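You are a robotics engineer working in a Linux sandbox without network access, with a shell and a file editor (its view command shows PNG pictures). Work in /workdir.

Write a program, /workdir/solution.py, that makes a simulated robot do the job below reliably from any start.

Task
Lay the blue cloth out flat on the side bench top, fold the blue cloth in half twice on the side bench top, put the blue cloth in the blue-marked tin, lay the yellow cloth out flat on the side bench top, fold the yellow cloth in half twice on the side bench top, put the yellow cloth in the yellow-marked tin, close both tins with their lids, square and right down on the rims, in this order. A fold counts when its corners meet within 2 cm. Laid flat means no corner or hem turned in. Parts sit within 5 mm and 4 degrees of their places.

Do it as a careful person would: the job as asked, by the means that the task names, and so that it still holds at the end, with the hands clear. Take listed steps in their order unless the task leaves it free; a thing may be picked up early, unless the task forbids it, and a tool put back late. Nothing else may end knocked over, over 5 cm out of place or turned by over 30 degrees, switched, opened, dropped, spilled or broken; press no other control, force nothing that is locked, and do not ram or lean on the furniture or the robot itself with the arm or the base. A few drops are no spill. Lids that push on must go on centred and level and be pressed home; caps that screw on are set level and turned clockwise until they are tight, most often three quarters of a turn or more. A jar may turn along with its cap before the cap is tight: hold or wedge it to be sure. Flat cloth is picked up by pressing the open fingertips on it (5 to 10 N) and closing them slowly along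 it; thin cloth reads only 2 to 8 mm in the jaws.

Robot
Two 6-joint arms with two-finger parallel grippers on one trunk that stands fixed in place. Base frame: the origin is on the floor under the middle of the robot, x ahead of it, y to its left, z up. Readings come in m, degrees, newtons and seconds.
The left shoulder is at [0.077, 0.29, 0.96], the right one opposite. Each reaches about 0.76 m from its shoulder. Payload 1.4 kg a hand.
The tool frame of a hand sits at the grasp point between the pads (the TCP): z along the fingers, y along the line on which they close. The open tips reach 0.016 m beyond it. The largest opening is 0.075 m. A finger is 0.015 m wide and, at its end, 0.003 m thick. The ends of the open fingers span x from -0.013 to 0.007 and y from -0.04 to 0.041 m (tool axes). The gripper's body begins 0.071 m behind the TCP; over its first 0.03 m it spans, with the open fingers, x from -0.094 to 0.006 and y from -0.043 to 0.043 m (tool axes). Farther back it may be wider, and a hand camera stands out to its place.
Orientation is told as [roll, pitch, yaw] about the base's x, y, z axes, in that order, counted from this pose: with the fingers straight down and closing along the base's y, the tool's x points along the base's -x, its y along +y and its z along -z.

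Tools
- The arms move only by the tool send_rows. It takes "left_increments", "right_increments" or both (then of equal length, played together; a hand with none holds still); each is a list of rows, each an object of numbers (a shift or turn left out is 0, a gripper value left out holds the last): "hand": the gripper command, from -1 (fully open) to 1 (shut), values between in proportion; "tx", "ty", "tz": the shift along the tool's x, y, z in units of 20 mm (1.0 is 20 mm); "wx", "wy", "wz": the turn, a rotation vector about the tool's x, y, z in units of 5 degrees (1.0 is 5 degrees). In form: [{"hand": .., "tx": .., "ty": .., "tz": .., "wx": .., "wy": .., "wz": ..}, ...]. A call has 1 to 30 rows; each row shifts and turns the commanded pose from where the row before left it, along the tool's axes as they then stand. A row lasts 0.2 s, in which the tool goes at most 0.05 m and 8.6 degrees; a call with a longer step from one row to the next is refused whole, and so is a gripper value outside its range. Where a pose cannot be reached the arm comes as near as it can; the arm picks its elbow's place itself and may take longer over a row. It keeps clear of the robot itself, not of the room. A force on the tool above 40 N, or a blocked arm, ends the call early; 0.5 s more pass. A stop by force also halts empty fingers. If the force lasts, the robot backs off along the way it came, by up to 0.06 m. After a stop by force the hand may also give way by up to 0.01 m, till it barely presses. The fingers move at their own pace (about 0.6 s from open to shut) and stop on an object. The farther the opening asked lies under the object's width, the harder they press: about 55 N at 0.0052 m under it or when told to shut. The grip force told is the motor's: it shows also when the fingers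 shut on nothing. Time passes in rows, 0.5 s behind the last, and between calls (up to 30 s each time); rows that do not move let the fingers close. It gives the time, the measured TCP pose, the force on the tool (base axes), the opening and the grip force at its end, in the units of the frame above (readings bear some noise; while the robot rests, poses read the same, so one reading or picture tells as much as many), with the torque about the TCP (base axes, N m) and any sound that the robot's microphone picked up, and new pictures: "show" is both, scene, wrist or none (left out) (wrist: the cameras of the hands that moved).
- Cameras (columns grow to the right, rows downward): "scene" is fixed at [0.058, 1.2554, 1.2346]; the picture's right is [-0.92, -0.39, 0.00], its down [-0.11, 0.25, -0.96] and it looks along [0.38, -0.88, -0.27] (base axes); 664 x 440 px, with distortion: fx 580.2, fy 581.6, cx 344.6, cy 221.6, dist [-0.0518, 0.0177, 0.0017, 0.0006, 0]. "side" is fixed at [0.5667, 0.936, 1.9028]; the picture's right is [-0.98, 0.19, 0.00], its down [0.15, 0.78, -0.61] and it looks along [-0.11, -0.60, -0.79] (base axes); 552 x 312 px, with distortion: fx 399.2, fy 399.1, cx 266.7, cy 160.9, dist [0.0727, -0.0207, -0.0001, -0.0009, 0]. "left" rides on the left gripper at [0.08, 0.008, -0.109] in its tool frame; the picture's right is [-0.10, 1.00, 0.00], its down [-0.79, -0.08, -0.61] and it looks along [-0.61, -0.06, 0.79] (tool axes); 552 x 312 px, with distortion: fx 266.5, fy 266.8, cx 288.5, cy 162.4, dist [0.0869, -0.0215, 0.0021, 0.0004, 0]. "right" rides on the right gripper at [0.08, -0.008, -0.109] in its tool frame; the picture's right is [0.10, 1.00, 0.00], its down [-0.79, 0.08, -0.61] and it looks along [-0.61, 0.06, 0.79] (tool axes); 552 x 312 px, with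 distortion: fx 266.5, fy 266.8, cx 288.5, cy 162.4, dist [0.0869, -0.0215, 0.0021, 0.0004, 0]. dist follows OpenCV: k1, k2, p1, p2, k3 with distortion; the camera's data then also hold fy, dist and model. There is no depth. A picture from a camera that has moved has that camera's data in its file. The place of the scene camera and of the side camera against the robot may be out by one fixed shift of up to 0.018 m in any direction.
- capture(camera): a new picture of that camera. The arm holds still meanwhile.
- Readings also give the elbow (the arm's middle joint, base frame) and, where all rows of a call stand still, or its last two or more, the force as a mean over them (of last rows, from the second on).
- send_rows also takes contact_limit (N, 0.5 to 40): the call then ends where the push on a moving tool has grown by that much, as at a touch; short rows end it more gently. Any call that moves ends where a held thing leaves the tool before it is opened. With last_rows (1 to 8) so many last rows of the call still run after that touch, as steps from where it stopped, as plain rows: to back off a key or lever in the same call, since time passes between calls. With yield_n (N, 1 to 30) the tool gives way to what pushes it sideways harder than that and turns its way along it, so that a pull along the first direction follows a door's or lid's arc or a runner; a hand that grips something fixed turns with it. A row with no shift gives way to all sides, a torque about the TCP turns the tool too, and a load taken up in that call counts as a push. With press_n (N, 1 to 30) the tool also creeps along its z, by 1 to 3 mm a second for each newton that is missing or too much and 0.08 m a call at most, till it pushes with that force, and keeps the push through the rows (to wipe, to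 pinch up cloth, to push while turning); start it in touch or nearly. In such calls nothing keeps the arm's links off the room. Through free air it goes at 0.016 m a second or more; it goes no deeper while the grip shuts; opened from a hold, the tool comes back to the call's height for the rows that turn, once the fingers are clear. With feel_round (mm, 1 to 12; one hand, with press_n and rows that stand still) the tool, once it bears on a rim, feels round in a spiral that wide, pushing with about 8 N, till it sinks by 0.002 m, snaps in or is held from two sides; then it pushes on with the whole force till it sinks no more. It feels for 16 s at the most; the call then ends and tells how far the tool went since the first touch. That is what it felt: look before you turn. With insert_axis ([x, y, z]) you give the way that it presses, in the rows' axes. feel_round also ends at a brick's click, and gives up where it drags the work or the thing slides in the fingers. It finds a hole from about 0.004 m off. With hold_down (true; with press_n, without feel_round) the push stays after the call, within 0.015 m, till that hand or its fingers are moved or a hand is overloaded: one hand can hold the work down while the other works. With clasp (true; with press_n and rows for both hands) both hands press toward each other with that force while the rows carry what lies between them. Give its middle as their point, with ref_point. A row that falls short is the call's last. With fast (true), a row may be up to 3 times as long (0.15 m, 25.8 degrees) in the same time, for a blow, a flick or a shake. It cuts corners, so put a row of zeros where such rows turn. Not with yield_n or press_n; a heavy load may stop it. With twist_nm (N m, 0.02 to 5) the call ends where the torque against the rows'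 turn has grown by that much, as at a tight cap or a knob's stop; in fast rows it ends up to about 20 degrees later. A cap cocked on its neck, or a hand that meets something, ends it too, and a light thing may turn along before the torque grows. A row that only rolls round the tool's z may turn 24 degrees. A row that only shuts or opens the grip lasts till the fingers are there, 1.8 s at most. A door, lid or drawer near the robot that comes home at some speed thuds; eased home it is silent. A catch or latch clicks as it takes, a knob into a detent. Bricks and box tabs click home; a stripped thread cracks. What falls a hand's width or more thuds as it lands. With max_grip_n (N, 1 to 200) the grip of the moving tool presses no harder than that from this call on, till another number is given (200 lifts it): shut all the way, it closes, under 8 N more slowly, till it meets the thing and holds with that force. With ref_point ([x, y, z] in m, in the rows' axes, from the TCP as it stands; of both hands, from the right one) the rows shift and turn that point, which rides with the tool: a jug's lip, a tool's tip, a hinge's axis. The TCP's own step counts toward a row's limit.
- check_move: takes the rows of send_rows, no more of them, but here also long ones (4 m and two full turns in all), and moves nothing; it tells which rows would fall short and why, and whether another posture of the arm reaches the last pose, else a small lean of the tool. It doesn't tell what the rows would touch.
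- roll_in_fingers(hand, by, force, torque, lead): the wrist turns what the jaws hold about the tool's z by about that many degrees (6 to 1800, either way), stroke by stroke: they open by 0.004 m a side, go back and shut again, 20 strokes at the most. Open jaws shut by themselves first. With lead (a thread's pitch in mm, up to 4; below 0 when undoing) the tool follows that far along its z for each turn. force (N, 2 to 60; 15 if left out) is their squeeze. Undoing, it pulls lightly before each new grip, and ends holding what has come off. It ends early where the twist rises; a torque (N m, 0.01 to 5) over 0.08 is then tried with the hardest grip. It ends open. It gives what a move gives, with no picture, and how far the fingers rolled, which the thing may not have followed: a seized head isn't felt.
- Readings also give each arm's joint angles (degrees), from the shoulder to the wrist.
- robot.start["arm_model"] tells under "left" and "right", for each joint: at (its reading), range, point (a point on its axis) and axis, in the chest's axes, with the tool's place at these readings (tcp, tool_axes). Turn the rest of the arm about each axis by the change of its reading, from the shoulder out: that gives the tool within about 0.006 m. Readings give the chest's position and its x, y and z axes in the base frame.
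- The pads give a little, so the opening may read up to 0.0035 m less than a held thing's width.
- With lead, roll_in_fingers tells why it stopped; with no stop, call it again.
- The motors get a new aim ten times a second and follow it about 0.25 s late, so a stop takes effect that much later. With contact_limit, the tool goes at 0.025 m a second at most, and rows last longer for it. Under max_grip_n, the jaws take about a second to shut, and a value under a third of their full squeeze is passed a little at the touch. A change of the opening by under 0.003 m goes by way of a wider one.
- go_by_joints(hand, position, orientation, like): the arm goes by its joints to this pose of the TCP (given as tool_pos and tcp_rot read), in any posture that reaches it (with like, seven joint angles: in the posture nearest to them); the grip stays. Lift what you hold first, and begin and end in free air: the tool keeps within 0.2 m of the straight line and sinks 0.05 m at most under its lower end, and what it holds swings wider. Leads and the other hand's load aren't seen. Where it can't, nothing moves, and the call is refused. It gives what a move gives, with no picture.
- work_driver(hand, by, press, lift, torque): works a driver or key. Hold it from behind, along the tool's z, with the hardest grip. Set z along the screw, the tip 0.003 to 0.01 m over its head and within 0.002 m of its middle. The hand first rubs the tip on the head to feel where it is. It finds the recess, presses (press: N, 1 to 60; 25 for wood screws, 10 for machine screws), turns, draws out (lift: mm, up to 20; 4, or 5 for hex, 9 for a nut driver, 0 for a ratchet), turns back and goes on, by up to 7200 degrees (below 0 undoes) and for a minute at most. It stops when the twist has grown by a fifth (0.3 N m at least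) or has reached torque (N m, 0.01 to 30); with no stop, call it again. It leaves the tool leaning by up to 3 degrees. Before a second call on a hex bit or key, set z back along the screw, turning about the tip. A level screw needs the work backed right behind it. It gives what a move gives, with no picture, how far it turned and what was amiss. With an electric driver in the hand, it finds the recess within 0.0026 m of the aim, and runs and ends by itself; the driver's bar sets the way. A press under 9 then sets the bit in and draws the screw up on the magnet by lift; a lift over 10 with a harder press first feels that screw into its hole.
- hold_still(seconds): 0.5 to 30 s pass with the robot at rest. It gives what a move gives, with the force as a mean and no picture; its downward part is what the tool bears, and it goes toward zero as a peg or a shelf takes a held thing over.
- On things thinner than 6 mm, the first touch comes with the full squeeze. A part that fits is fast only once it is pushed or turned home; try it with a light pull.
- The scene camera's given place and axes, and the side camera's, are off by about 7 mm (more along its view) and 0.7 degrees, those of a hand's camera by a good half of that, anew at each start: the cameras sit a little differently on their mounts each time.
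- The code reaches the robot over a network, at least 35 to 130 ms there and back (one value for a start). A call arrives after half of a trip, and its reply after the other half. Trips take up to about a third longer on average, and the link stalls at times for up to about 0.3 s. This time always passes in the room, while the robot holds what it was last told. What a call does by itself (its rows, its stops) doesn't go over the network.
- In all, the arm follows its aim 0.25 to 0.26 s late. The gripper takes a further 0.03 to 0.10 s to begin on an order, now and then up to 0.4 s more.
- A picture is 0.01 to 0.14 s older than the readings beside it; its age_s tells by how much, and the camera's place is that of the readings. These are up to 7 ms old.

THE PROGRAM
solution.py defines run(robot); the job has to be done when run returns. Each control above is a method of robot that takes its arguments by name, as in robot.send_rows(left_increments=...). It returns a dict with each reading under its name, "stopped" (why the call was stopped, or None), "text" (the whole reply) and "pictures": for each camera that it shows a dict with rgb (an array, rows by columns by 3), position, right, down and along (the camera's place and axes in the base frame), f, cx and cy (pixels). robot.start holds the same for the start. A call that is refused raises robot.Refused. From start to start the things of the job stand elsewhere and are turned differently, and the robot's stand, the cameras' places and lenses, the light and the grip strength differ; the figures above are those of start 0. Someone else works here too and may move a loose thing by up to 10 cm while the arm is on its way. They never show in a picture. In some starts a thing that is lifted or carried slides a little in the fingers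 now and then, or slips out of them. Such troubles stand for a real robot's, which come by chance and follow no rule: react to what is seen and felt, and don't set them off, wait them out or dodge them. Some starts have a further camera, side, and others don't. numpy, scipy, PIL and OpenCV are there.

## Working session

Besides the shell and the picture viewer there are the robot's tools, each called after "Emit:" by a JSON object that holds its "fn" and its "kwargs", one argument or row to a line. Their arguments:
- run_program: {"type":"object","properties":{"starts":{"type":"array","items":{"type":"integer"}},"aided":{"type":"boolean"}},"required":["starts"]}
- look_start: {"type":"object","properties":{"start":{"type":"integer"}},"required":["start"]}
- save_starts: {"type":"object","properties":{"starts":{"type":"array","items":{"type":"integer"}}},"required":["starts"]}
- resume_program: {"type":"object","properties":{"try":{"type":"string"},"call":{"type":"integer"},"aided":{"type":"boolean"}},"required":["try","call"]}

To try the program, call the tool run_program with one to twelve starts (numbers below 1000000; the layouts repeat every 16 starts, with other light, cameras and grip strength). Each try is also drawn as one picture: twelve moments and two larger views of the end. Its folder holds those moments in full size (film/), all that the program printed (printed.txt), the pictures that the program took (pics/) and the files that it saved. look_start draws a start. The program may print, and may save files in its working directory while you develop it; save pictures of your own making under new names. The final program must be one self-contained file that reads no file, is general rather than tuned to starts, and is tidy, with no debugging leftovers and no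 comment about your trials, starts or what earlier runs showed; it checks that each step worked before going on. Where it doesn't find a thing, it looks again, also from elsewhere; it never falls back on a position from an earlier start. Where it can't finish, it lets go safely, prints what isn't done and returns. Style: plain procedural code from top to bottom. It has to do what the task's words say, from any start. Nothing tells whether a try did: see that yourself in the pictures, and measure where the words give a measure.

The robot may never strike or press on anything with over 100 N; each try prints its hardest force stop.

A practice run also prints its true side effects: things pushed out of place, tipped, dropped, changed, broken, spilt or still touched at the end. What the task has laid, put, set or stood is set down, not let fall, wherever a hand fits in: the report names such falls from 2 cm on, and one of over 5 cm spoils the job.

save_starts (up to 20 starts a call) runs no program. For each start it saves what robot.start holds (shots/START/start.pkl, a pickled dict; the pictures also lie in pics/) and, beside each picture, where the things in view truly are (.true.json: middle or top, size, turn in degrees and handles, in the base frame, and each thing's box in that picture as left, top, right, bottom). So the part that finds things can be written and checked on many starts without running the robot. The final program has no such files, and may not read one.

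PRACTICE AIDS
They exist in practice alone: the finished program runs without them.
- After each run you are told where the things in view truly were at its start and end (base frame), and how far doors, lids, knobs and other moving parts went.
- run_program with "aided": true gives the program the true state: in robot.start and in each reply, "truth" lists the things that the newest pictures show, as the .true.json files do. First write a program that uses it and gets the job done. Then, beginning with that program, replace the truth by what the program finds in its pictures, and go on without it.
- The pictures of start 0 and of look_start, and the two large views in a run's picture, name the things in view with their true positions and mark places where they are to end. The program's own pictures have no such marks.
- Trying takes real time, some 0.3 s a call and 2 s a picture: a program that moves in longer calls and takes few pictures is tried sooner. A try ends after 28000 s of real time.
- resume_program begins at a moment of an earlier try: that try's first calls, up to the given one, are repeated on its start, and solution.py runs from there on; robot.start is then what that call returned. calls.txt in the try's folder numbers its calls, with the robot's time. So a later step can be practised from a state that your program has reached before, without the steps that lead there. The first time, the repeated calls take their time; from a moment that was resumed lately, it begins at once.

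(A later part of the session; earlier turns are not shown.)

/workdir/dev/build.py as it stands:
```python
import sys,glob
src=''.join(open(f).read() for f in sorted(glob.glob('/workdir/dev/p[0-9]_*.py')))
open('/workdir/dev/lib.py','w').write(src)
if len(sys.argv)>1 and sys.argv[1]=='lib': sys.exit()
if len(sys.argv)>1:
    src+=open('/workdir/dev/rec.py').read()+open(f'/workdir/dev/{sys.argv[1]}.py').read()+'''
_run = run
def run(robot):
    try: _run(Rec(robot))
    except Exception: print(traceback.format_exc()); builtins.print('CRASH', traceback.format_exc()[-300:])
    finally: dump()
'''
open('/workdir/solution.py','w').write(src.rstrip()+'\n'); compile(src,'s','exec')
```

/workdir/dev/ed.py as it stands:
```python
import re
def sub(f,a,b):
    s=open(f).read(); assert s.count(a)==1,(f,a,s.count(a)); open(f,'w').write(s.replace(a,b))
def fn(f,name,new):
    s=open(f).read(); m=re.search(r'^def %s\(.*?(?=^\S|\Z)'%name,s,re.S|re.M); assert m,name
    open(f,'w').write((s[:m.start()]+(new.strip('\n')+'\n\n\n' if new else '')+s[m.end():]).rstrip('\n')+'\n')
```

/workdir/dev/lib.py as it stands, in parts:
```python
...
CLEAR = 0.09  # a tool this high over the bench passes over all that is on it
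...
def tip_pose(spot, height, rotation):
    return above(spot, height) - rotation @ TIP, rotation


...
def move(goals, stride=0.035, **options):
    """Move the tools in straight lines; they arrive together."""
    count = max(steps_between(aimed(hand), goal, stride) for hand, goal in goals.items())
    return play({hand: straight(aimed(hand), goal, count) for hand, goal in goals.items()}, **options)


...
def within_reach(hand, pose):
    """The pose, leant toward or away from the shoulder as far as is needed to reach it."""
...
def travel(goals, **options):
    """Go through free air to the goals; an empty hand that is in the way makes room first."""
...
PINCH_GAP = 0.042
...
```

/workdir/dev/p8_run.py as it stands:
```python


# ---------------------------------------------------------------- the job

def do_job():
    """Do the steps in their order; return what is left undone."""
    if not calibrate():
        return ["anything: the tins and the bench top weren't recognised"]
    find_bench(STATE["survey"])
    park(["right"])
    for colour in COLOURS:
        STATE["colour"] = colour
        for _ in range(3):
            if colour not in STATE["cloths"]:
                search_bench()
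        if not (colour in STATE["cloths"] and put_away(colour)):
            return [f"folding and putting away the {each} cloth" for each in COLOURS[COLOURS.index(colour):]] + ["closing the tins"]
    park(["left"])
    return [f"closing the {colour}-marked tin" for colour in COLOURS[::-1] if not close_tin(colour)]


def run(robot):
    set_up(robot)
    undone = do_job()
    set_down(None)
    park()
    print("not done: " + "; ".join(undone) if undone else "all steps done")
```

```bash
cd /workdir/dev; python3 - <<'E'
from ed import *
sub('p6_fold.py','''travel({"right": tip_pose(spot, CLEAR, over[1])}, gaps={"right": PINCH_GAP}) and move({"right": over}, stride=0.015) \\
            and not''','''travel({"right": within_reach("right", tip_pose(spot, CLEAR, over[1]))}, gaps={"right": PINCH_GAP}) \\
            and move({"right": over}, stride=0.015) and not''')
E
python3 build.py x_flat
```

```text
(no output)
```

Emit:
{"fn": "run_program", "kwargs": {
  "starts": [4,7,14,36,39,21,53,16,13,18,2,19],
  "aided": true
}}

```text
start 4: the program ran to its end; ended at 1101 s after 609 calls; force stops 0; side effects: none; picture: runs/079_start4/film.png
truly, at the start (base frame, m): blue cloth middle [0.264, 0.274, 0.744], its own corners [[0.217, 0.357, 0.731], [0.272, 0.301, 0.731], [0.297, 0.221, 0.746], [0.225, 0.326, 0.731]], 30% lying open; side bench top top [0.434, 0.01, 0.73], turned -90.0 degrees; blue-marked tin top [0.304, -0.17, 0.733], turned -90.0 degrees; yellow cloth middle [0.51, 0.283, 0.744], its own corners [[0.408, 0.342, 0.732], [0.432, 0.307, 0.731], [0.611, 0.282, 0.731], [0.588, 0.325, 0.732]], 27% lying open; yellow-marked tin top [0.486, -0.17, 0.733], turned -90.0 degrees; square tin lid middle [0.279, -0.377, 0.747],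 turned -93.0 degrees; square tin lid middle [0.581, -0.374, 0.747], turned -97.0 degrees; strapped tin pair middle [0.395, -0.17, 0.75], turned -90.0 degrees
truly, at the end (base frame, m): blue cloth middle [0.378, 0.218, 0.743], its own corners [[0.402, 0.192, 0.74], [0.315, 0.176, 0.741], [0.346, 0.255, 0.747], [0.35, 0.27, 0.73]], 23% lying open; side bench top top [0.434, 0.01, 0.73], turned -90.0 degrees; blue-marked tin top [0.302, -0.164, 0.733], turned -91.0 degrees; yellow cloth middle [0.51, 0.283, 0.744], its own corners [[0.408, 0.342, 0.732], [0.432, 0.307, 0.731], [0.611, 0.282, 0.731], [0.588, 0.325, 0.732]], 27% lying open; yellow-marked tin top [0.484, -0.167, 0.733], turned -91.0 degrees; square tin lid middle [0.279, -0.377, 0.747], turned -93.0 degrees; square tin lid middle [0.581, -0.374, 0.747], turned -97.0 degrees; strapped tin pair middle [0.393, -0.166, 0.75], turned -91.0 degrees

start 7: the program ran to its end; ended at 1128 s after 626 calls; force stops 0; side effects: none; picture: runs/079_start7/film.png
truly, at the start (base frame, m): blue cloth middle [0.321, 0.336, 0.748], its own corners [[0.307, 0.439, 0.731], [0.319, 0.364, 0.731], [0.355, 0.255, 0.731], [0.27, 0.391, 0.731]], 30% lying open; side bench top top [0.484, -0.04, 0.73], turned -90.0 degrees; blue-marked tin top [0.354, -0.22, 0.733], turned -90.0 degrees; yellow cloth middle [0.598, 0.325, 0.744], its own corners [[0.49, 0.326, 0.735], [0.536, 0.302, 0.731], [0.724, 0.27, 0.731], [0.629, 0.424, 0.731]], 37% lying open; yellow-marked tin top [0.536, -0.22, 0.733], turned -90.0 degrees; square tin lid middle [0.344, -0.415, 0.747], turned -94.0 degrees; square tin lid middle [0.62, -0.419, 0.747], turned -96.0 degrees; strapped tin pair middle [0.445, -0.22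, 0.75], turned -90.0 degrees
truly, at the end (base frame, m): blue cloth middle [0.34, -0.224, 0.738], its own corners [[0.277, -0.174, 0.745], [0.279, -0.169, 0.747], [0.282, -0.171, 0.735], [0.299, -0.184, 0.736]], 26% lying open; side bench top top [0.484, -0.04, 0.73], turned -90.0 degrees; blue-marked tin top [0.354, -0.22, 0.733], turned -90.0 degrees; yellow cloth middle [0.432, 0.079, 0.732], its own corners [[0.293, -0.019, 0.731], [0.51, -0.017, 0.731], [0.563, 0.183, 0.736], [0.329, 0.191, 0.731]], 95% lying open; yellow-marked tin top [0.536, -0.22, 0.733], turned -90.0 degrees; square tin lid middle [0.344, -0.415, 0.747], turned -94.0 degrees; square tin lid middle [0.62, -0.419, 0.747], turned -96.0 degrees; strapped tin pair middle [0.445, -0.22, 0.75], turned -90.0 degrees

start 14: the program ran to its end; ended at 1126 s after 661 calls; force stops 0; side effects: none; picture: runs/079_start14/film.png
truly, at the start (base frame, m): blue cloth middle [0.389, 0.355, 0.743], its own corners [[0.381, 0.455, 0.732], [0.392, 0.389, 0.731], [0.393, 0.276, 0.744], [0.354, 0.417, 0.731]], 32% lying open; side bench top top [0.484, 0.01, 0.73], turned -90.0 degrees; blue-marked tin top [0.354, -0.17, 0.733], turned -90.0 degrees; yellow cloth middle [0.603, 0.297, 0.744], its own corners [[0.499, 0.353, 0.731], [0.549, 0.312, 0.731], [0.711, 0.255, 0.731], [0.664, 0.37, 0.732]], 35% lying open; yellow-marked tin top [0.536, -0.17, 0.733], turned -90.0 degrees; square tin lid middle [0.375, -0.387, 0.747], turned -94.0 degrees; square tin lid middle [0.612, -0.377, 0.747], turned 99.0 degrees; strapped tin pair middle [0.445, -0.17, 0.75], turned -90.0 degrees
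truly, at the end (base frame, m): blue cloth middle [0.357, 0.088, 0.738], its own corners [[0.421, 0.029, 0.731], [0.4, -0.042, 0.741], [0.398, 0.056, 0.737], [0.311, 0.206, 0.731]], 38% lying open; side bench top top [0.484, 0.01, 0.73], turned -90.0 degrees; blue-marked tin top [0.354, -0.17, 0.733], turned -90.0 degrees; yellow cloth middle [0.603, 0.297, 0.744], its own corners [[0.499, 0.353, 0.731], [0.549, 0.312, 0.731], [0.711, 0.255, 0.731], [0.664, 0.37, 0.732]], 35% lying open; yellow-marked tin top [0.536, -0.17, 0.733], turned -90.0 degrees; square tin lid middle [0.375, -0.387, 0.747], turned -94.0 degrees; square tin lid middle [0.612, -0.377, 0.747], turned 99.0 degrees; strapped tin pair middle [0.445, -0.17, 0.75], turned -90.0 degrees

start 36: the program ran to its end; ended at 1072 s after 588 calls; force stops 1, the hardest at 40 N; side effects: none; picture: runs/079_start36/film.png
truly, at the start (base frame, m): blue cloth middle [0.264, 0.274, 0.744], its own corners [[0.217, 0.357, 0.731], [0.272, 0.301, 0.731], [0.297, 0.221, 0.746], [0.225, 0.326, 0.731]], 30% lying open; side bench top top [0.434, 0.01, 0.73], turned -90.0 degrees; blue-marked tin top [0.304, -0.17, 0.733], turned -90.0 degrees; yellow cloth middle [0.51, 0.283, 0.744], its own corners [[0.408, 0.342, 0.732], [0.432, 0.307, 0.731], [0.611, 0.282, 0.731], [0.588, 0.325, 0.732]], 27% lying open; yellow-marked tin top [0.486, -0.17, 0.733], turned -90.0 degrees; square tin lid middle [0.279, -0.377, 0.747], turned -93.0 degrees; square tin lid middle [0.581, -0.374, 0.747], turned -97.0 degrees; strapped tin pair middle [0.395, -0.17, 0.75], turned -90.0 degrees
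truly, at the end (base frame, m): blue cloth middle [0.388, 0.06, 0.732], its own corners [[0.518, 0.175, 0.738], [0.491, -0.067, 0.731], [0.256, -0.05, 0.734], [0.274, 0.185, 0.731]], 97% lying open; side bench top top [0.434, 0.01, 0.73], turned -90.0 degrees; blue-marked tin top [0.303, -0.173, 0.733], turned -89.0 degrees; yellow cloth middle [0.51, 0.282, 0.743], its own corners [[0.407, 0.339, 0.732], [0.432, 0.307, 0.731], [0.612, 0.282, 0.731], [0.591, 0.327, 0.731]], 28% lying open; yellow-marked tin top [0.485, -0.171, 0.733], turned -89.0 degrees; square tin lid middle [0.279, -0.377, 0.747], turned -93.0 degrees; square tin lid middle [0.581, -0.374, 0.747], turned -97.0 degrees; strapped tin pair middle [0.394, -0.172, 0.75], turned -89.0 degrees

start 39: the program ran to its end; ended at 1089 s after 598 calls; force stops 0; side effects: none; picture: runs/079_start39/film.png
truly, at the start (base frame, m): blue cloth middle [0.321, 0.336, 0.748], its own corners [[0.307, 0.439, 0.731], [0.319, 0.364, 0.731], [0.355, 0.255, 0.731], [0.27, 0.391, 0.731]], 30% lying open; side bench top top [0.484, -0.04, 0.73], turned -90.0 degrees; blue-marked tin top [0.354, -0.22, 0.733], turned -90.0 degrees; yellow cloth middle [0.598, 0.325, 0.744], its own corners [[0.49, 0.326, 0.735], [0.536, 0.302, 0.731], [0.724, 0.27, 0.731], [0.629, 0.424, 0.731]], 37% lying open; yellow-marked tin top [0.536, -0.22, 0.733], turned -90.0 degrees; square tin lid middle [0.344, -0.415, 0.747], turned -94.0 degrees; square tin lid middle [0.62, -0.419, 0.747], turned -96.0 degrees; strapped tin pair middle [0.445, -0.22, 0.75], turned -90.0 degrees
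truly, at the end (base frame, m): blue cloth middle [0.481, 0.048, 0.734], its own corners [[0.405, -0.077, 0.731], [0.477, -0.056, 0.733], [0.476, 0.177, 0.735], [0.42, 0.138, 0.757]], 61% lying open; side bench top top [0.484, -0.04, 0.73], turned -90.0 degrees; blue-marked tin top [0.352, -0.234, 0.733], turned -87.0 degrees; yellow cloth middle [0.598, 0.325, 0.744], its own corners [[0.49, 0.326, 0.735], [0.536, 0.302, 0.731], [0.724, 0.27, 0.731], [0.629, 0.424, 0.731]], 37% lying open; yellow-marked tin top [0.534, -0.225, 0.733], turned -87.0 degrees; square tin lid middle [0.344, -0.415, 0.747], turned -94.0 degrees; square tin lid middle [0.62, -0.419, 0.747], turned -96.0 degrees; strapped tin pair middle [0.443, -0.229, 0.75], turned -87.0 degrees

start 21: the program ran to its end; ended at 1107 s after 549 calls; force stops 1, the hardest at 40 N; side effects: none; picture: runs/079_start21/film.png
truly, at the start (base frame, m): blue cloth middle [0.34, 0.295, 0.741], its own corners [[0.304, 0.392, 0.736], [0.334, 0.327, 0.731], [0.371, 0.203, 0.74], [0.282, 0.344, 0.731]], 32% lying open; side bench top top [0.434, -0.04, 0.73], turned -90.0 degrees; blue-marked tin top [0.304, -0.22, 0.733], turned -90.0 degrees; yellow cloth middle [0.548, 0.312, 0.747], its own corners [[0.43, 0.311, 0.735], [0.488, 0.284, 0.73], [0.657, 0.321, 0.731], [0.598, 0.381, 0.731]], 30% lying open; yellow-marked tin top [0.486, -0.22, 0.733], turned -90.0 degrees; square tin lid middle [0.286, -0.438, 0.747], turned -85.0 degrees; square tin lid middle [0.564, -0.436, 0.747], turned -92.0 degrees; strapped tin pair middle [0.395, -0.22, 0.75], turned -90.0 degrees
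truly, at the end (base frame, m): blue cloth middle [0.341, 0.292, 0.74], its own corners [[0.308, 0.391, 0.737], [0.335, 0.328, 0.731], [0.37, 0.216, 0.749], [0.281, 0.343, 0.731]], 33% lying open; side bench top top [0.434, -0.04, 0.73], turned -90.0 degrees; blue-marked tin top [0.304, -0.22, 0.733], turned -90.0 degrees; yellow cloth middle [0.44, 0.063, 0.739], its own corners [[0.364, 0.029, 0.731], [0.502, 0.034, 0.731], [0.552, 0.16, 0.739], [0.448, 0.05, 0.731]], 36% lying open; yellow-marked tin top [0.486, -0.22, 0.733], turned -90.0 degrees; square tin lid middle [0.286, -0.438, 0.747], turned -85.0 degrees; square tin lid middle [0.564, -0.436, 0.747], turned -92.0 degrees; strapped tin pair middle [0.395, -0.22, 0.75], turned -90.0 degrees

start 53: the program ran to its end; ended at 15 s after 15 calls; force stops 0; side effects: none; picture: runs/079_start53/film.png
truly, at the start (base frame, m): blue cloth middle [0.34, 0.295, 0.741], its own corners [[0.304, 0.392, 0.736], [0.334, 0.327, 0.731], [0.371, 0.203, 0.74], [0.282, 0.344, 0.731]], 32% lying open; side bench top top [0.434, -0.04, 0.73], turned -90.0 degrees; blue-marked tin top [0.304, -0.22, 0.733], turned -90.0 degrees; yellow cloth middle [0.548, 0.312, 0.747], its own corners [[0.43, 0.311, 0.735], [0.488, 0.284, 0.73], [0.657, 0.321, 0.731], [0.598, 0.381, 0.731]], 30% lying open; yellow-marked tin top [0.486, -0.22, 0.733], turned -90.0 degrees; square tin lid middle [0.286, -0.438, 0.747], turned -85.0 degrees; square tin lid middle [0.564, -0.436, 0.747], turned -92.0 degrees; strapped tin pair middle [0.395, -0.22, 0.75], turned -90.0 degrees
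truly, at the end (base frame, m): blue cloth middle [0.34, 0.295, 0.741], its own corners [[0.304, 0.392, 0.736], [0.334, 0.327, 0.731], [0.371, 0.203, 0.74], [0.282, 0.344, 0.731]], 32% lying open; side bench top top [0.434, -0.04, 0.73], turned -90.0 degrees; blue-marked tin top [0.304, -0.22, 0.733], turned -90.0 degrees; yellow cloth middle [0.548, 0.312, 0.747], its own corners [[0.43, 0.311, 0.735], [0.488, 0.284, 0.73], [0.657, 0.321, 0.731], [0.598, 0.381, 0.731]], 30% lying open; yellow-marked tin top [0.486, -0.22, 0.733], turned -90.0 degrees; square tin lid middle [0.286, -0.438, 0.747], turned -85.0 degrees; square tin lid middle [0.564, -0.436, 0.747], turned -92.0 degrees; strapped tin pair middle [0.395, -0.22, 0.75], turned -90.0 degrees
CRASH                                    ^^^
  File "solution.py", line 2065, in <genexpr>
    a,b=(np.array(T[c+'-marked tin']['top'][:2]) for c in COLOURS); p,q=(STATE['tins'][c] for c in COLOURS)
                                                                         ~~~~~~~~~~~~~^^^
KeyError: 'blue'

start 16: the program ran to its end; ended at 1119 s after 616 calls; force stops 0; side effects: none; picture: runs/079_start16/film.png
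truly, at the start (base frame, m): blue cloth middle [0.391, 0.293, 0.744], its own corners [[0.364, 0.39, 0.733], [0.393, 0.325, 0.731], [0.427, 0.254, 0.742], [0.334, 0.336, 0.731]], 29% lying open; side bench top top [0.534, -0.04, 0.73], turned -90.0 degrees; blue-marked tin top [0.404, -0.22, 0.733], turned -90.0 degrees; yellow cloth middle [0.631, 0.311, 0.746], its own corners [[0.539, 0.385, 0.738], [0.576, 0.339, 0.731], [0.733, 0.276, 0.731], [0.698, 0.356, 0.732]], 30% lying open; yellow-marked tin top [0.586, -0.22, 0.733], turned -90.0 degrees; square tin lid middle [0.395, -0.431, 0.747], turned -93.0 degrees; square tin lid middle [0.638, -0.43, 0.747], turned 92.0 degrees; strapped tin pair middle [0.495, -0.22, 0.75], turned -90.0 degrees
truly, at the end (base frame, m): blue cloth middle [0.43, 0.066, 0.732], its own corners [[0.546, -0.059, 0.734], [0.308, -0.042, 0.731], [0.317, 0.186, 0.735], [0.554, 0.183, 0.737]], 96% lying open; side bench top top [0.534, -0.04, 0.73], turned -90.0 degrees; blue-marked tin top [0.404, -0.22, 0.733], turned -90.0 degrees; yellow cloth middle [0.589, -0.225, 0.74], its own corners [[0.543, -0.187, 0.734], [0.545, -0.189, 0.735], [0.522, -0.174, 0.735], [0.53, -0.172, 0.737]], 30% lying open; yellow-marked tin top [0.586, -0.22, 0.733], turned -90.0 degrees; square tin lid middle [0.395, -0.431, 0.747], turned -93.0 degrees; square tin lid middle [0.638, -0.43, 0.747], turned 92.0 degrees; strapped tin pair middle [0.495, -0.22, 0.75], turned -90.0 degrees

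start 13: the program ran to its end; ended at 1120 s after 597 calls; force stops 0; side effects: none; picture: runs/079_start13/film.png
truly, at the start (base frame, m): blue cloth middle [0.438, 0.181, 0.746], its own corners [[0.403, 0.288, 0.731], [0.45, 0.211, 0.73], [0.48, 0.13, 0.736], [0.364, 0.218, 0.731]], 31% lying open; side bench top top [0.534, -0.14, 0.73], turned -90.0 degrees; blue-marked tin top [0.404, -0.32, 0.733], turned -90.0 degrees; yellow cloth middle [0.658, 0.204, 0.744], its own corners [[0.538, 0.207, 0.735], [0.596, 0.169, 0.731], [0.761, 0.204, 0.731], [0.698, 0.306, 0.732]], 39% lying open; yellow-marked tin top [0.586, -0.32, 0.733], turned -90.0 degrees; square tin lid middle [0.378, -0.539, 0.747], turned -90.0 degrees; square tin lid middle [0.607, -0.54, 0.747], turned -89.0 degrees; strapped tin pair middle [0.495, -0.32, 0.75], turned -90.0 degrees
truly, at the end (base frame, m): blue cloth middle [0.402, -0.324, 0.738], its own corners [[0.343, -0.277, 0.75], [0.344, -0.274, 0.749], [0.345, -0.269, 0.735], [0.348, -0.269, 0.735]], 26% lying open; side bench top top [0.534, -0.14, 0.73], turned -90.0 degrees; blue-marked tin top [0.404, -0.32, 0.733], turned -90.0 degrees; yellow cloth middle [0.392, 0.005, 0.734], its own corners [[0.353, 0.07, 0.737], [0.35, 0.057, 0.744], [0.364, 0.076, 0.731], [0.358, 0.083, 0.731]], 28% lying open; yellow-marked tin top [0.586, -0.32, 0.733], turned -90.0 degrees; square tin lid middle [0.378, -0.539, 0.747], turned -90.0 degrees; square tin lid middle [0.607, -0.54, 0.747], turned -89.0 degrees; strapped tin pair middle [0.495, -0.32, 0.75], turned -90.0 degrees

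start 18: the program ran to its end; ended at 1071 s after 564 calls; force stops 0; side effects: none; picture: runs/079_start18/film.png
truly, at the start (base frame, m): blue cloth middle [0.307, 0.226, 0.745], its own corners [[0.269, 0.335, 0.731], [0.321, 0.257, 0.731], [0.359, 0.08, 0.731], [0.24, 0.247, 0.733]], 42% lying open; side bench top top [0.484, -0.04, 0.73], turned -90.0 degrees; blue-marked tin top [0.354, -0.22, 0.733], turned -90.0 degrees; yellow cloth middle [0.537, 0.342, 0.744], its own corners [[0.426, 0.349, 0.731], [0.479, 0.336, 0.731], [0.64, 0.364, 0.731], [0.564, 0.425, 0.731]], 31% lying open; yellow-marked tin top [0.536, -0.22, 0.733], turned -90.0 degrees; square tin lid middle [0.396, -0.425, 0.747], turned -178.0 degrees; square tin lid middle [0.645, -0.42, 0.747], turned 7.0 degrees; strapped tin pair middle [0.445, -0.22, 0.75], turned -90.0 degrees
truly, at the end (base frame, m): blue cloth middle [0.393, 0.09, 0.738], its own corners [[0.527, 0.166, 0.741], [0.452, 0.002, 0.731], [0.28, -0.027, 0.731], [0.304, 0.186, 0.735]], 70% lying open; side bench top top [0.484, -0.04, 0.73], turned -90.0 degrees; blue-marked tin top [0.354, -0.22, 0.733], turned -90.0 degrees; yellow cloth middle [0.528, -0.217, 0.738], its own corners [[0.48, -0.155, 0.737], [0.474, -0.158, 0.744], [0.473, -0.161, 0.743], [0.481, -0.154, 0.736]], 27% lying open; yellow-marked tin top [0.536, -0.22, 0.733], turned -90.0 degrees; square tin lid middle [0.396, -0.425, 0.747], turned -178.0 degrees; square tin lid middle [0.645, -0.42, 0.747], turned 7.0 degrees; strapped tin pair middle [0.445, -0.22, 0.75], turned -90.0 degrees

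start 2: the program ran to its end; ended at 1075 s after 612 calls; force stops 0; side effects: none; picture: runs/079_start2/film.png
truly, at the start (base frame, m): blue cloth middle [0.307, 0.226, 0.745], its own corners [[0.269, 0.335, 0.731], [0.321, 0.257, 0.731], [0.359, 0.08, 0.731], [0.24, 0.247, 0.733]], 42% lying open; side bench top top [0.484, -0.04, 0.73], turned -90.0 degrees; blue-marked tin top [0.354, -0.22, 0.733], turned -90.0 degrees; yellow cloth middle [0.537, 0.342, 0.744], its own corners [[0.426, 0.349, 0.731], [0.479, 0.336, 0.731], [0.64, 0.364, 0.731], [0.564, 0.425, 0.731]], 31% lying open; yellow-marked tin top [0.536, -0.22, 0.733], turned -90.0 degrees; square tin lid middle [0.396, -0.425, 0.747], turned -178.0 degrees; square tin lid middle [0.645, -0.42, 0.747], turned 7.0 degrees; strapped tin pair middle [0.445, -0.22, 0.75], turned -90.0 degrees
truly, at the end (base frame, m): blue cloth middle [0.341, -0.206, 0.74], its own corners [[0.282, -0.147, 0.743], [0.28, -0.154, 0.742], [0.287, -0.16, 0.735], [0.291, -0.16, 0.734]], 25% lying open; side bench top top [0.484, -0.04, 0.73], turned -90.0 degrees; blue-marked tin top [0.354, -0.22, 0.733], turned -90.0 degrees; yellow cloth middle [0.33, 0.059, 0.735], its own corners [[0.279, 0.168, 0.731], [0.43, 0.061, 0.74], [0.298, -0.088, 0.731], [0.312, -0.015, 0.733]], 46% lying open; yellow-marked tin top [0.536, -0.22, 0.733], turned -90.0 degrees; square tin lid middle [0.396, -0.425, 0.747], turned -178.0 degrees; square tin lid middle [0.645, -0.42, 0.747], turned 7.0 degrees; strapped tin pair middle [0.445, -0.22, 0.75], turned -90.0 degrees

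start 19: the program ran to its end; ended at 1083 s after 622 calls; force stops 0; side effects: blue polisher is still touched; picture: runs/079_start19/film.png
truly, at the start (base frame, m): blue cloth middle [0.424, 0.277, 0.746], its own corners [[0.38, 0.375, 0.731], [0.444, 0.299, 0.731], [0.45, 0.131, 0.749], [0.364, 0.331, 0.731]], 36% lying open; side bench top top [0.534, -0.04, 0.73], turned -90.0 degrees; blue-marked tin top [0.404, -0.22, 0.733], turned -90.0 degrees; yellow cloth middle [0.658, 0.287, 0.741], its own corners [[0.542, 0.34, 0.734], [0.587, 0.294, 0.731], [0.758, 0.257, 0.731], [0.744, 0.356, 0.731]], 39% lying open; yellow-marked tin top [0.586, -0.22, 0.733], turned -90.0 degrees; square tin lid middle [0.422, -0.431, 0.747], turned -99.0 degrees; square tin lid middle [0.666, -0.428, 0.747], turned -169.0 degrees; strapped tin pair middle [0.495, -0.22, 0.75], turned -90.0 degrees
truly, at the end (base frame, m): blue cloth middle [0.419, 0.179, 0.742], its own corners [[0.369, 0.189, 0.731], [0.486, 0.13, 0.731], [0.405, 0.102, 0.731], [0.367, 0.272, 0.752]], 29% lying open; side bench top top [0.534, -0.04, 0.73], turned -90.0 degrees; blue-marked tin top [0.402, -0.227, 0.733], turned -88.0 degrees; yellow cloth middle [0.579, -0.206, 0.74], its own corners [[0.528, -0.145, 0.735], [0.525, -0.171, 0.748], [0.53, -0.149, 0.737], [0.523, -0.145, 0.735]], 26% lying open; yellow-marked tin top [0.584, -0.22, 0.733], turned -88.0 degrees; square tin lid middle [0.422, -0.431, 0.747], turned -99.0 degrees; square tin lid middle [0.666, -0.428, 0.747], turned -169.0 degrees; strapped tin pair middle [0.493, -0.224, 0.75], turned -88.0 degrees
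```

```bash
cd /workdir/dev; sed -i 's/stowed|/stowed|comb|ear (in|out)|in tin|laid back|/; s/|pinched|hang|\\\] in |/|/' M; ./M 079 4 7 14 | sed 's/ sides \[[^]]*\]//; s/top [0-9]* diag/d/' | cut -c1-120
```

```text
== 079_start4
[71] COLOUR blue {'comb': 135, 'beyond': (0.004, 0.011, 0.018), 'pace': 0.005}
[83] S 0.3 P -1 cost 12.1
[153] S 0.65 P 1 cost 3.1
[199] S 0.92 d [331 292.] z [2 1 1 1.]
[200] flat? area 0.96 [25 6 30 -1 33 11.] [176 112 118 120.] [28 8 2 5.]
[200] comb 0 swing -2 lead right cost 14 -34.0 near 162
[214] ear out x -3 z -16 diag 297 lag [11, 2]
[215] move cut short: out of reach
[231] S 0.89 d [325 297.] z [ 2 -16 -27 1.]
[232] flat? area 0.93 [-1 7 33 21 24 18.] [127 108 112 106.] [12 13 14 9.]
[232] no stance
[232] no stance
[244] S 0.89 d [325 297.] z [ 2 -16 -27 1.]
[245] flat? area 0.94 [ 4 6 28 20 23 18.] [168 107 123 108.] [13 12 13 11.]
[245] comb 0 swing 1 lead right cost 14 -21.0 near 162
[251] move cut short: out of reach
[266] S 0.89 d [325 297.] z [ 2 -16 -27 1.]
[267] flat? area 0.93 [-1 7 32 24 23 20.] [174 111 115 111.] [11 14 15 10.] P 1 cost 4.6
[308] S 0.95 d [335 298.] z [2 1 1 1.]
[309] flat? area 1.00 [18 2 21 3 26 7.] [162 136 111 115.] [20 4 3 5.]
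[309] comb 0 swing -2 lead right cost 14 -39.0 near 162
[324] ear out x -2 z -21 diag 306 lag [3, 0]
[325] move cut short: out of reach
[341] S 0.89 d [328 299.] z [ 4 -22 -27 1.]
[342] flat? area 0.92 [ 1 1 31 30 24 19.] [131 101 114 112.] [12 10 13 10.]
[342] no stance
[342] no stance
[354] S 0.89 d [328 299.] z [ 4 -22 -27 1.]
[355] flat? area 0.93 [ 2 3 31 25 25 17.] [133 104 112 108.] [14 10 14 10.]
[355] no stance
[355] no stance
[367] S 0.89 d [328 299.] z [ 4 -22 -27 1.]
[368] flat? area 0.91 [ 2 2 32 26 24 19.] [117 107 111 90.] [13 10 13 11.] P 1 cost 4.0
[412] S 0.97 d [345 331.] z [1 1 1 1.]
[413] flat? area 1.03 [ 4 -0 -0 10 12 -3.] [119 108 109 115.] [ 2 -2 5 1.]
[423] stroked ('r', ([ 0.29, -0.02]), 22, ' 12,1.3 F -3,3') ('l', ([0.51, 0.17]), 22, ' 15,-2.8 F -3,2')
[437] S 0.99 d [340 347.] z [1 1 1 1.]
[438] flat? area 1.05 [ 1 0 -1 -4 -5 3.] [115 113 108 117.] [-3 -0 -4 -1.]
[462] fold1 pairs 18 [360,211,1]+[-17,-7,0] 5 [342,-36,1]+[-5,0,0] top 18 0.51
[476] S 0.51
[477] extent 1 [124 247.] fill 0.97
[491] left behind 0 176
[500] fold2 all 29 at [346,208] [[-8,-5,12],[2,12,21],[-6,-8,1],[12,0,1]] top 21 0.27 [365,199,48]0.0
[520] S 0.29
[521] extent 2 [124 140.] fill 0.93
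[528] tins moved [-0 -1.3] 0.0 [0.211 0.308 0.285 0.414]
[543] left behind 0 176
[557] stowed all 44 at [253,-94] [[-9,14,33],[0,12,26],[0,-13,5],[9,-14,5]] top 33 0.28 [259,-121,45]0.0
[557] tin [ 295 -168.]
[566] in tin? 18 [True, True, True]
[595] S 0.23
== 079_start7
[68] COLOUR blue {'comb': 150, 'beyond': (0.004, 0.011, 0.018), 'pace': 0.005}
[80] S 0.3 P -1 cost 8.5
[127] S 0.62 P -1 cost 7.8
[171] S 0.76
[172] flat? area 0.81 [17 89 10 8 19 72.] [102 102 93 166.] [14 41 14 13.] P -1 cost 6.2
[214] S 0.94 d [339 273.] z [1 1 1 1.]
[215] flat? area 1.01 [-3 -4 37 12 1 29.] [134 172 102 162.] [-1 13 -1 5.]
[215] comb 3 swing 6 lead left cost 14 -22.0 near 205
[229] ear out x -6 z 1 diag 291 lag [-9, 7]
[231] ear in x 34 z 1 diag 285 lag [-17, -1]
[234] ear out x -15 z -9 diag 298 lag [-9, 14]
[236] ear in x 21 z 1 diag 295 lag [-17, -1]
[239] ear out x -19 z -15 diag 297 lag [-6, 7]
[241] ear in x 21 z 1 diag 309 lag [-18, 0]
[257] S 0.95 d [336 305.] z [1 1 1 1.]
[258] flat? area 1.01 [ 4 10 14 11 6 22.] [122 176 99 125.] [ 5 12 8 8.]
[258] comb 1 swing -111 lead right cost 20 -31.0 near 205
[273] ear out x 3 z 1 diag 301 lag [15, 7]
[275] ear in x 36 z 1 diag 311 lag [2, -12]
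[278] ear out x -6 z -10 diag 304 lag [12, 4]
[280] ear in x 15 z 1 diag 331 lag [1, -13]
[283] ear out x -10 z -22 diag 301 lag [13, 6]
[285] ear in x 14 z 1 diag 332 lag [1, -15]
[301] S 0.96 d [337 331.] z [1 1 1 1.]
[302] flat? area 1.03 [ 6 5 -2 5 7 3.] [131 104 156 122.] [2 1 5 4.] P -1 cost 1.5
[345] S 0.92 d [337 321.] z [1 1 1 1.]
[346] flat? area 0.99 [ 3 2 23 1 17 3.] [112 102 138 98.] [10 3 2 2.]
[356] stroked ('r', ([ 0.28, -0.04]), 27, ' 15,3.7 F -4,1 ') ('l', ([ 0.47, -0.04]), 27, ' 16,-0.9 F -5,7 ')
[372] S 0.99 d [341 330.] z [1 1 1 1.]
[373] flat? area 1.04 [ 8 2 -7 6 5 1.] [113 110 150 102.] [-1 -3 4 3.]
[401] fold1 pairs 15 [343,179,11]+[-14,5,-3] 3 [340,-56,1]+[-2,2,0] top 15 0.49
[415] S 0.49
[416] extent 1 [124 251.] fill 0.97
[430] left behind 0 176
[439] fold2 all 28 at [325,185] [[-10,-10,12],[-3,3,25],[-3,7,2],[16,-1,5]] top 25 0.26 [345,183,46]0.0
[460] S 0.26
[461] extent 2 [123 126.] fill 0.96
[468] tins moved [0.2 0 ] -0.3 [0.2 0.355 0.355 0.365]
[483] left behind 0 176
[497] stowed all 27 at [271,-172] [[-7,0,15],[-5,5,17],[-2,3,5],[15,-9,6]] top 22 0.26 [302,-161,45]0.0
[497] tin [ 342 -215.]
[507] in tin? 0 [True, True, True]
[507] COLOUR yellow {'comb': 150, 'beyond': (0.004, 0.011, 0.018), 'pace': 0.005}
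[519] S 0.37
[548] S 0.4 P -1 cost 10.9
[594] S 0.58 P 1 cost 5.3
== 079_start14
[71] COLOUR blue {'comb': 135, 'beyond': (0.004, 0.011, 0.018), 'pace': 0.011}
[83] S 0.32 P 1 cost 11.7 ISNT True True
[106] S 0.32 P -1 cost 14.7 ISNT True True ISNT True True ISNT True True
[154] S 0.33 P 1 cost 17.2 ISNT True True
[180] S 0.33 P -1 cost 9.8 ISNT True True ISNT True True ISNT True True
[223] S 0.33 P -1 cost 14.6 ISNT True True ISNT True True ISNT True True
[272] S 0.33 P -1 cost 19.6 ISNT True False ISNT True False ISNT True False
[313] S 0.33 P 1 cost 21.3 ISNT True True
[338] S 0.33 P -1 cost 24.6 ISNT True True ISNT True True ISNT True True
[384] S 0.33 P 1 cost 24.9 ISNT True True
[410] S 0.33
[436] S 0.38 P -1 cost 9.7 ISNT True True ISNT True True ISNT True True
[480] S 0.39 P -1 cost 8.7
[529] S 0.39 P -1 cost 10.5 ISNT True True ISNT True True ISNT True True
[574] S 0.37 P -1 cost 11.4
[624] S 0.42 P -1 cost 6.2
```

```bash
cd /workdir/dev; cat > N <<'E'
#!/bin/bash
/workdir/dev/M "$@" | grep -vE "COLOUR|tins moved|left behind 0 |\] tin |ear out|in tin\? 0 .True, True, True" | sed 's/ sides \[[^]]*\]//; s/top [0-9]* diag/d/; s/stroked.*/stroked/; s/ top [0-9]* [0-9.]* \[.*//; s/ISNT True/IS/g; s/ lag.*//; s/ near [0-9]*$//; s/flat? area/A/; s/\.\]/]/g' | tr '\n' '~' | sed 's/~\[[0-9]*\] \(A \|ear in\|stroked\|extent\|no stance\|comb\)/ \1/g; s/ear in/|/g; s/ \[[^]]*\] \(P\|comb\|stroked\)/ \1/g' | tr '~' '\n' | cut -c1-200
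E
chmod +x N; ./N 079 36 39 21 16
```

```text
== 079_start36
[83] S 0.3 P -1 cost 11.8 IS True IS True IS True
[129] S 0.31
[158] S 0.26 P 1 cost 14.7
[186] move cut short: out of reach
[206] S 0.29 P -1 cost 11.8
[253] S 0.76 A 0.80 [-0 10 69 38 30 49] [ 97 155 100 149] P -1 cost 5.1
[280] move cut short: stopped in row 9 (left hand): the force on the tool passed its limit at 40 N (the readings are from after the stop)
[297] S 0.9 d [336 294] z [1 1 2 1] A 0.96 [-3 4 26 23 6 29] [117 138 106 133] stroked stroked
[334] S 0.94 d [337 316] z [1 1 2 1] A 1.00 [-1 -0 4 15 3 10] [101 126 104 110] stroked stroked
[376] S 0.96 d [339 321] z [1 1 1 1] A 1.01 [ 5 1 1 10 2 9] [ 97 128 99 164] comb 3 swing 11 lead left cost 45 -21.0 | x 17 z 1 diag 333 | x 18 z 1 diag 326 | x 23 z 1 diag 322
[419] S 0.94 d [336 322] z [1 1 1 1] A 0.99 [-1 -1 11 20 6 14] [ 99 138 104 162] comb 3 swing 11 lead left cost 45 -21.0 | x 25 z 1 diag 328 | x 26 z 1 diag 329 | x 25 z 1 diag 331
[462] S 0.96 d [337 328] z [1 1 1 1] A 1.02 [-2 -2 6 16 4 8] [ 99 124 102 160] P 1 cost 2.0 IS True IS True IS True
[518] S 0.8 d [272 295] z [1 1 1 1] A 0.84 [ 0 51 3 73 55 42] [102 131 170 150] P -1 cost 3.3
[559] S 0.94 d [326 329] z [17 1 4 1] A 1.00 [ 2 3 16 6 7 12] [117 133 91 102] stroked stroked
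== 079_start39
[80] S 0.3 P -1 cost 11.9 IS True
[134] S 0.77 A 0.80 [-8 -3 92 35 45 32] [132 172 99 104] P -1 cost 4.4
[177] S 0.93 d [328 308] z [1 1 1 1] A 1.00 [ 4 12 18 5 13 16] [158 172 93 110] comb 0 swing 12 lead right cost 2 -21.0 | x 17 z 1 diag 302 | x 18 z 1 diag 301 | x 15 z 1 diag 301
[222] S 0.94 d [342 301] z [1 1 3 1] A 1.00 [ 3 22 6 4 1 25] [111 168 103 120] comb 1 swing -89 lead right cost 14 -30.0 | x 31 z 1 diag 311 | x 12 z 1 diag 332 | x 11 z 1 diag 334
[265] S 0.98 d [343 332] z [1 1 2 1] A 1.03 [ 6 -0 4 1 10 -2] [126 94 117 111] stroked
[294] S 1.0 d [341 348] z [1 1 2 1] A 1.06 [-1 -2 -5 0 -5 -0] [111 100 107 106] [-5 -4 -4 -1]
[319] fold1 pairs 10 [336,186,3]+[-2,-10,0] 9 [337,-61,1]+[9,-3,0] top 14 0.52
[333] S 0.52 extent 1 [123 248] fill 0.97
[352] left behind 49 127
[361] fold2 pairs 10 [337,190,2]+[-6,-8,1] 144 [287,40,1]+[54,133,16]
[382] S 0.35 extent 2 [157 182] fill 0.70 extent 1 [157 182] fill 0.70 P -1 cost 6.2
[423] S 0.41 P -1 cost 3.2
[474] S 0.46 P 1 cost 4.8
[520] S 0.87 d [338 214] z [ 4 1 1 10] A 0.92 [18 55 13 5 68 1] [147 102 170 101] P -1 cost 2.7
[563] S 0.33 P 1 cost 10.9
== 079_start21
[80] S 0.3
[106] S 0.41 P -1 cost 10.7
[150] S 0.47 P 1 cost 6.8
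[209] S 0.72 P 1 cost 9.6
[257] S 0.47 P -1 cost 1.7
[301] S 0.45 P -1 cost 5.2
[344] S 0.45 P -1 cost 4.2
[385] S 0.46 P -1 cost 5.5
[415] move cut short: stopped in row 10 (left hand): the force on the tool passed its limit at 40 N (the readings are from after the stop)
[432] S 0.47 P 1 cost 5.2
[477] S 0.51 P 1 cost 11.0 IS True IS True IS True
[518] S 0.47 P 1 cost 7.5
== 079_start16
[80] S 0.3
[110] S 0.38 P 1 cost 12.0
[162] S 0.49 P -1 cost 6.2
[207] S 0.91 d [323 308] z [1 1 1 4] A 0.98 [13 -3 15 14 13 15] [156 110 105 172] comb 3 swing 16 lead left cost 8 -21.0 | x 12 z 1 diag 322 | x 12 z 1 diag 323 | x 13 z 1 diag 318
[251] S 0.93 d [339 319] z [1 1 9 5] A 1.00 [10 -3 4 12 0 16] [ 78 119 97 134] stroked
[277] S 0.98 d [337 345] z [1 1 9 1] A 1.05 [-2 -2 1 -4 2 -6] [ 87 113 105 127] [-0 -4 -3 -5]
[302] fold1 pairs 3 [334,160,1]+[-3,0,0] 12 [351,-85,1]+[-9,3,8] top 16 0.52
[316] S 0.52 extent 1 [124 253] fill 0.96
[340] fold2 all 22 at [335,166] [[-3,-4,1],[-5,-3,1],[1,14,1],[6,-7,4]]
[361] S 0.26 extent 2 [124 128] fill 0.95
[397] stowed all 27 at [533,-178] [[8,-6,4],[10,-8,5],[-13,6,5],[-5,8,7]]
[419] S 0.26
[447] S 0.42 P -1 cost 4.2
[494] S 0.61 P 1 cost 2.2
[537] S 0.95 d [336 327] z [4 1 5 6] A 1.02 [ 4 -2 16 1 7 6] [160 96 100 120] comb 0 swing -17 lead right cost 2 -21.0 | x 22 z 1 diag 336 | x 20 z 1 diag 338 | x 20 z 1 diag 337
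[581] S 0.98 d [334 333] z [4 1 5 7] A 1.03 [ 5 -1 7 2 3 6] [170 91 107 112] comb 0 swing -12 lead right cost 0 -21.0 | x 25 z 1 diag 340 | x 24 z 1 diag 340 | x 25 z 1 diag 339
```

```bash
cd /workdir/dev; ./N 079 13 18 2 19
```

```text
== 079_start13
[80] S 0.31 P -1 cost 7.0
[126] S 0.66 P 1 cost 3.4
[171] S 0.96 d [337 330] z [2 1 5 6] A 1.02 [-1 6 -1 11 8 2] [118 120 88 120] stroked
[198] S 0.98 d [339 336] z [2 1 1 8] A 1.04 [ 2 5 -1 -4 0 1] [121 113 89 117] [-1 -0 -2 -2]
[226] fold1 pairs 5 [344,165,1]+[-5,-1,1] 7 [341,-80,1]+[-4,6,1] top 14 0.52
[240] S 0.52 extent 1 [123 250] fill 0.96
[264] fold2 all 15 at [344,171] [[0,-4,14],[-1,0,13],[0,3,1],[2,2,1]]
[285] S 0.27 extent 2 [122 123] fill 0.98
[322] stowed all 18 at [334,-274] [[-2,-5,20],[-1,-2,19],[0,3,5],[3,3,5]]
[344] S 0.39
[371] S 0.49 P -1 cost 10.1
[418] S 0.66 P 1 cost 1.5
[477] S 0.96 d [334 323] z [1 3 4 1] A 1.04 [ 8 1 -6 1 3 -0] [ 96 99 107 157] comb 3 swing 18 lead left cost 6 -21.0 | x 18 z 1 diag 348 | x 18 z 1 diag 349 | x 18 z 1 diag 350
[519] S 0.96 d [331 344] z [1 5 4 1] A 1.05 [ -3 -5 -1 -1 5 -11] [103 106 101 122] [-2 -8 -3 -7]
[550] fold1 pairs 9 [334,162,1]+[8,-5,0] 7 [332,-80,1]+[6,-4,0] top 12 0.51
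[566] S 0.51 extent 1 [130 255] fill 0.95
[589] fold2 all 30 at [345,173] [[-3,-1,7],[-6,-14,14],[7,4,1],[1,11,1]]
== 079_start18
[80] S 0.31
[108] S 0.57 P -1 cost 6.4
[152] S 0.75 P -1 cost 4.1
[199] S 0.76 A 0.81 [ 2 -7 32 148 56 65] [144 101 162 133] P 1 cost 5.1
[218] move cut short: out of reach
[253] S 0.94 d [328 298] z [ 1 10 3 1] A 1.02 [15 -1 33 -1 10 23] [119 179 123 98] comb 1 swing -87 lead right cost 18 -40.0 | x 42 z 8 diag 295 | x 43 z 8 diag 296 | x 13 z 1 diag 334
[297] S 0.95 d [322 336] z [1 1 4 1] A 1.02 [12 -1 10 9 5 16] [100 95 118 110] stroked stroked
[333] S 0.99 d [342 347] z [1 1 4 1] A 1.06 [-3 -7 -7 2 -7 -3] [102 96 128 107] [-7 -7 -7 -3]
[360] fold1 pairs 8 [334,151,6]+[7,4,1] 4 [333,-92,1]+[4,0,0] top 13 0.5
[374] S 0.5 extent 1 [122 253] fill 0.98
[398] fold2 all 16 at [336,154] [[-1,2,4],[0,0,19],[-2,-6,13],[2,4,4]]
[419] S 0.27 extent 2 [124 125] fill 0.97
[460] stowed all 13 at [468,-154] [[3,2,7],[-3,-1,14],[-4,-4,13],[4,3,6]]
[482] S 0.42 P -1 cost 6.0
[532] S 0.55 P -1 cost 7.5
== 079_start2
[80] S 0.42 P -1 cost 1.7
[132] S 0.89 d [351 269] z [2 1 1 1] A 0.94 [ 41 6 5 14 -10 62] [102 161 96 163] P -1 cost 3.8
[176] S 0.93 d [347 302] z [2 1 3 1] A 0.98 [-3 16 -4 31 -5 35] [129 171 98 141] comb 1 swing -97 lead right cost 12 -21.0 | x 23 z 1 diag 328 | x 24 z 1 diag 329 | x 24 z 1 diag 328
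[219] S 0.99 d [347 332] z [2 1 5 8] A 1.05 [-1 1 3 -4 5 -6] [152 92 99 117] comb 0 swing -1 lead right cost 0 -21.0 | x 23 z 1 diag 339 | x 23 z 1 diag 339 | x 26 z 1 diag 340
[263] S 0.97 d [343 338] z [2 1 5 9] A 1.05 [-0 -0 3 -8 -1 -2] [153 100 110 110] P 1 cost 1.2
[323] S 0.92 d [336 300] z [1 1 5 3] A 0.98 [25 0 28 -0 33 7] [174 103 102 103] comb 0 swing -5 lead right cost 14 -27.0 | x 13 z 1 diag 335 | x 8 z 1 diag 339 | x 5 z 1 diag 340
[369] S 0.98 d [335 338] z [1 1 5 3] A 1.03 [ 2 1 11 0 2 8] [142 103 103 108] stroked
[395] S 0.98 d [339 342] z [1 1 5 3] A 1.05 [-1 2 0 -2 -3 2] [142 111 101 105] [-2 1 -2 -1]
[423] fold1 pairs 9 [343,192,1]+[-6,-5,5] 2 [342,-55,1]+[-1,2,0] top 14 0.5
[437] S 0.5 extent 1 [123 251] fill 0.97
[461] fold2 all 18 at [335,187] [[-7,-5,8],[-3,0,11],[4,1,3],[7,4,1]]
[482] S 0.27 extent 2 [125 129] fill 0.95
[520] stowed all 18 at [277,-151] [[-3,8,13],[-5,1,12],[2,-5,5],[6,-5,4]]
[542] S 0.31
[574] S 0.37 P -1 cost 11.3
== 079_start19
[80] S 0.39
[108] S 0.32 P -1 cost 11.4
[165] S 0.47 P 1 cost 6.1
[212] S 0.75 P -1 cost 1.2
[256] S 0.94 d [337 326] z [ 9 11 3 1] A 1.02 [-5 6 -3 9 -2 7] [101 133 69 108] stroked
[285] S 0.95 d [344 330] z [ 5 11 3 1] A 1.05 [-4 1 -0 -7 -8 1] [101 112 98 105] [-6 0 -7 -6]
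[314] fold1 pairs 5 [341,161,1]+[-4,-1,2] 25 [355,-68,1]+[-20,-15,1] top 14 0.49
[328] S 0.49 extent 1 [126 251] fill 0.98
[352] fold2 all 42 at [344,155] [[-4,10,1],[8,-28,13],[4,10,6],[-8,8,1]]
[373] S 0.28 extent 2 [125 133] fill 0.97
[410] stowed all 29 at [523,-142] [[1,8,5],[-1,-19,18],[3,4,7],[-4,7,5]]
[431] S 0.37 P 1 cost 6.3 IS False IS False IS False
[476] S 0.32
[502] S 0.31 P -1 cost 11.1 IS True IS True IS True
[548] S 0.3 P -1 cost 12.0 IS True IS True IS True
[592] S 0.29 P -1 cost 14.1 IS True IS True IS True
```

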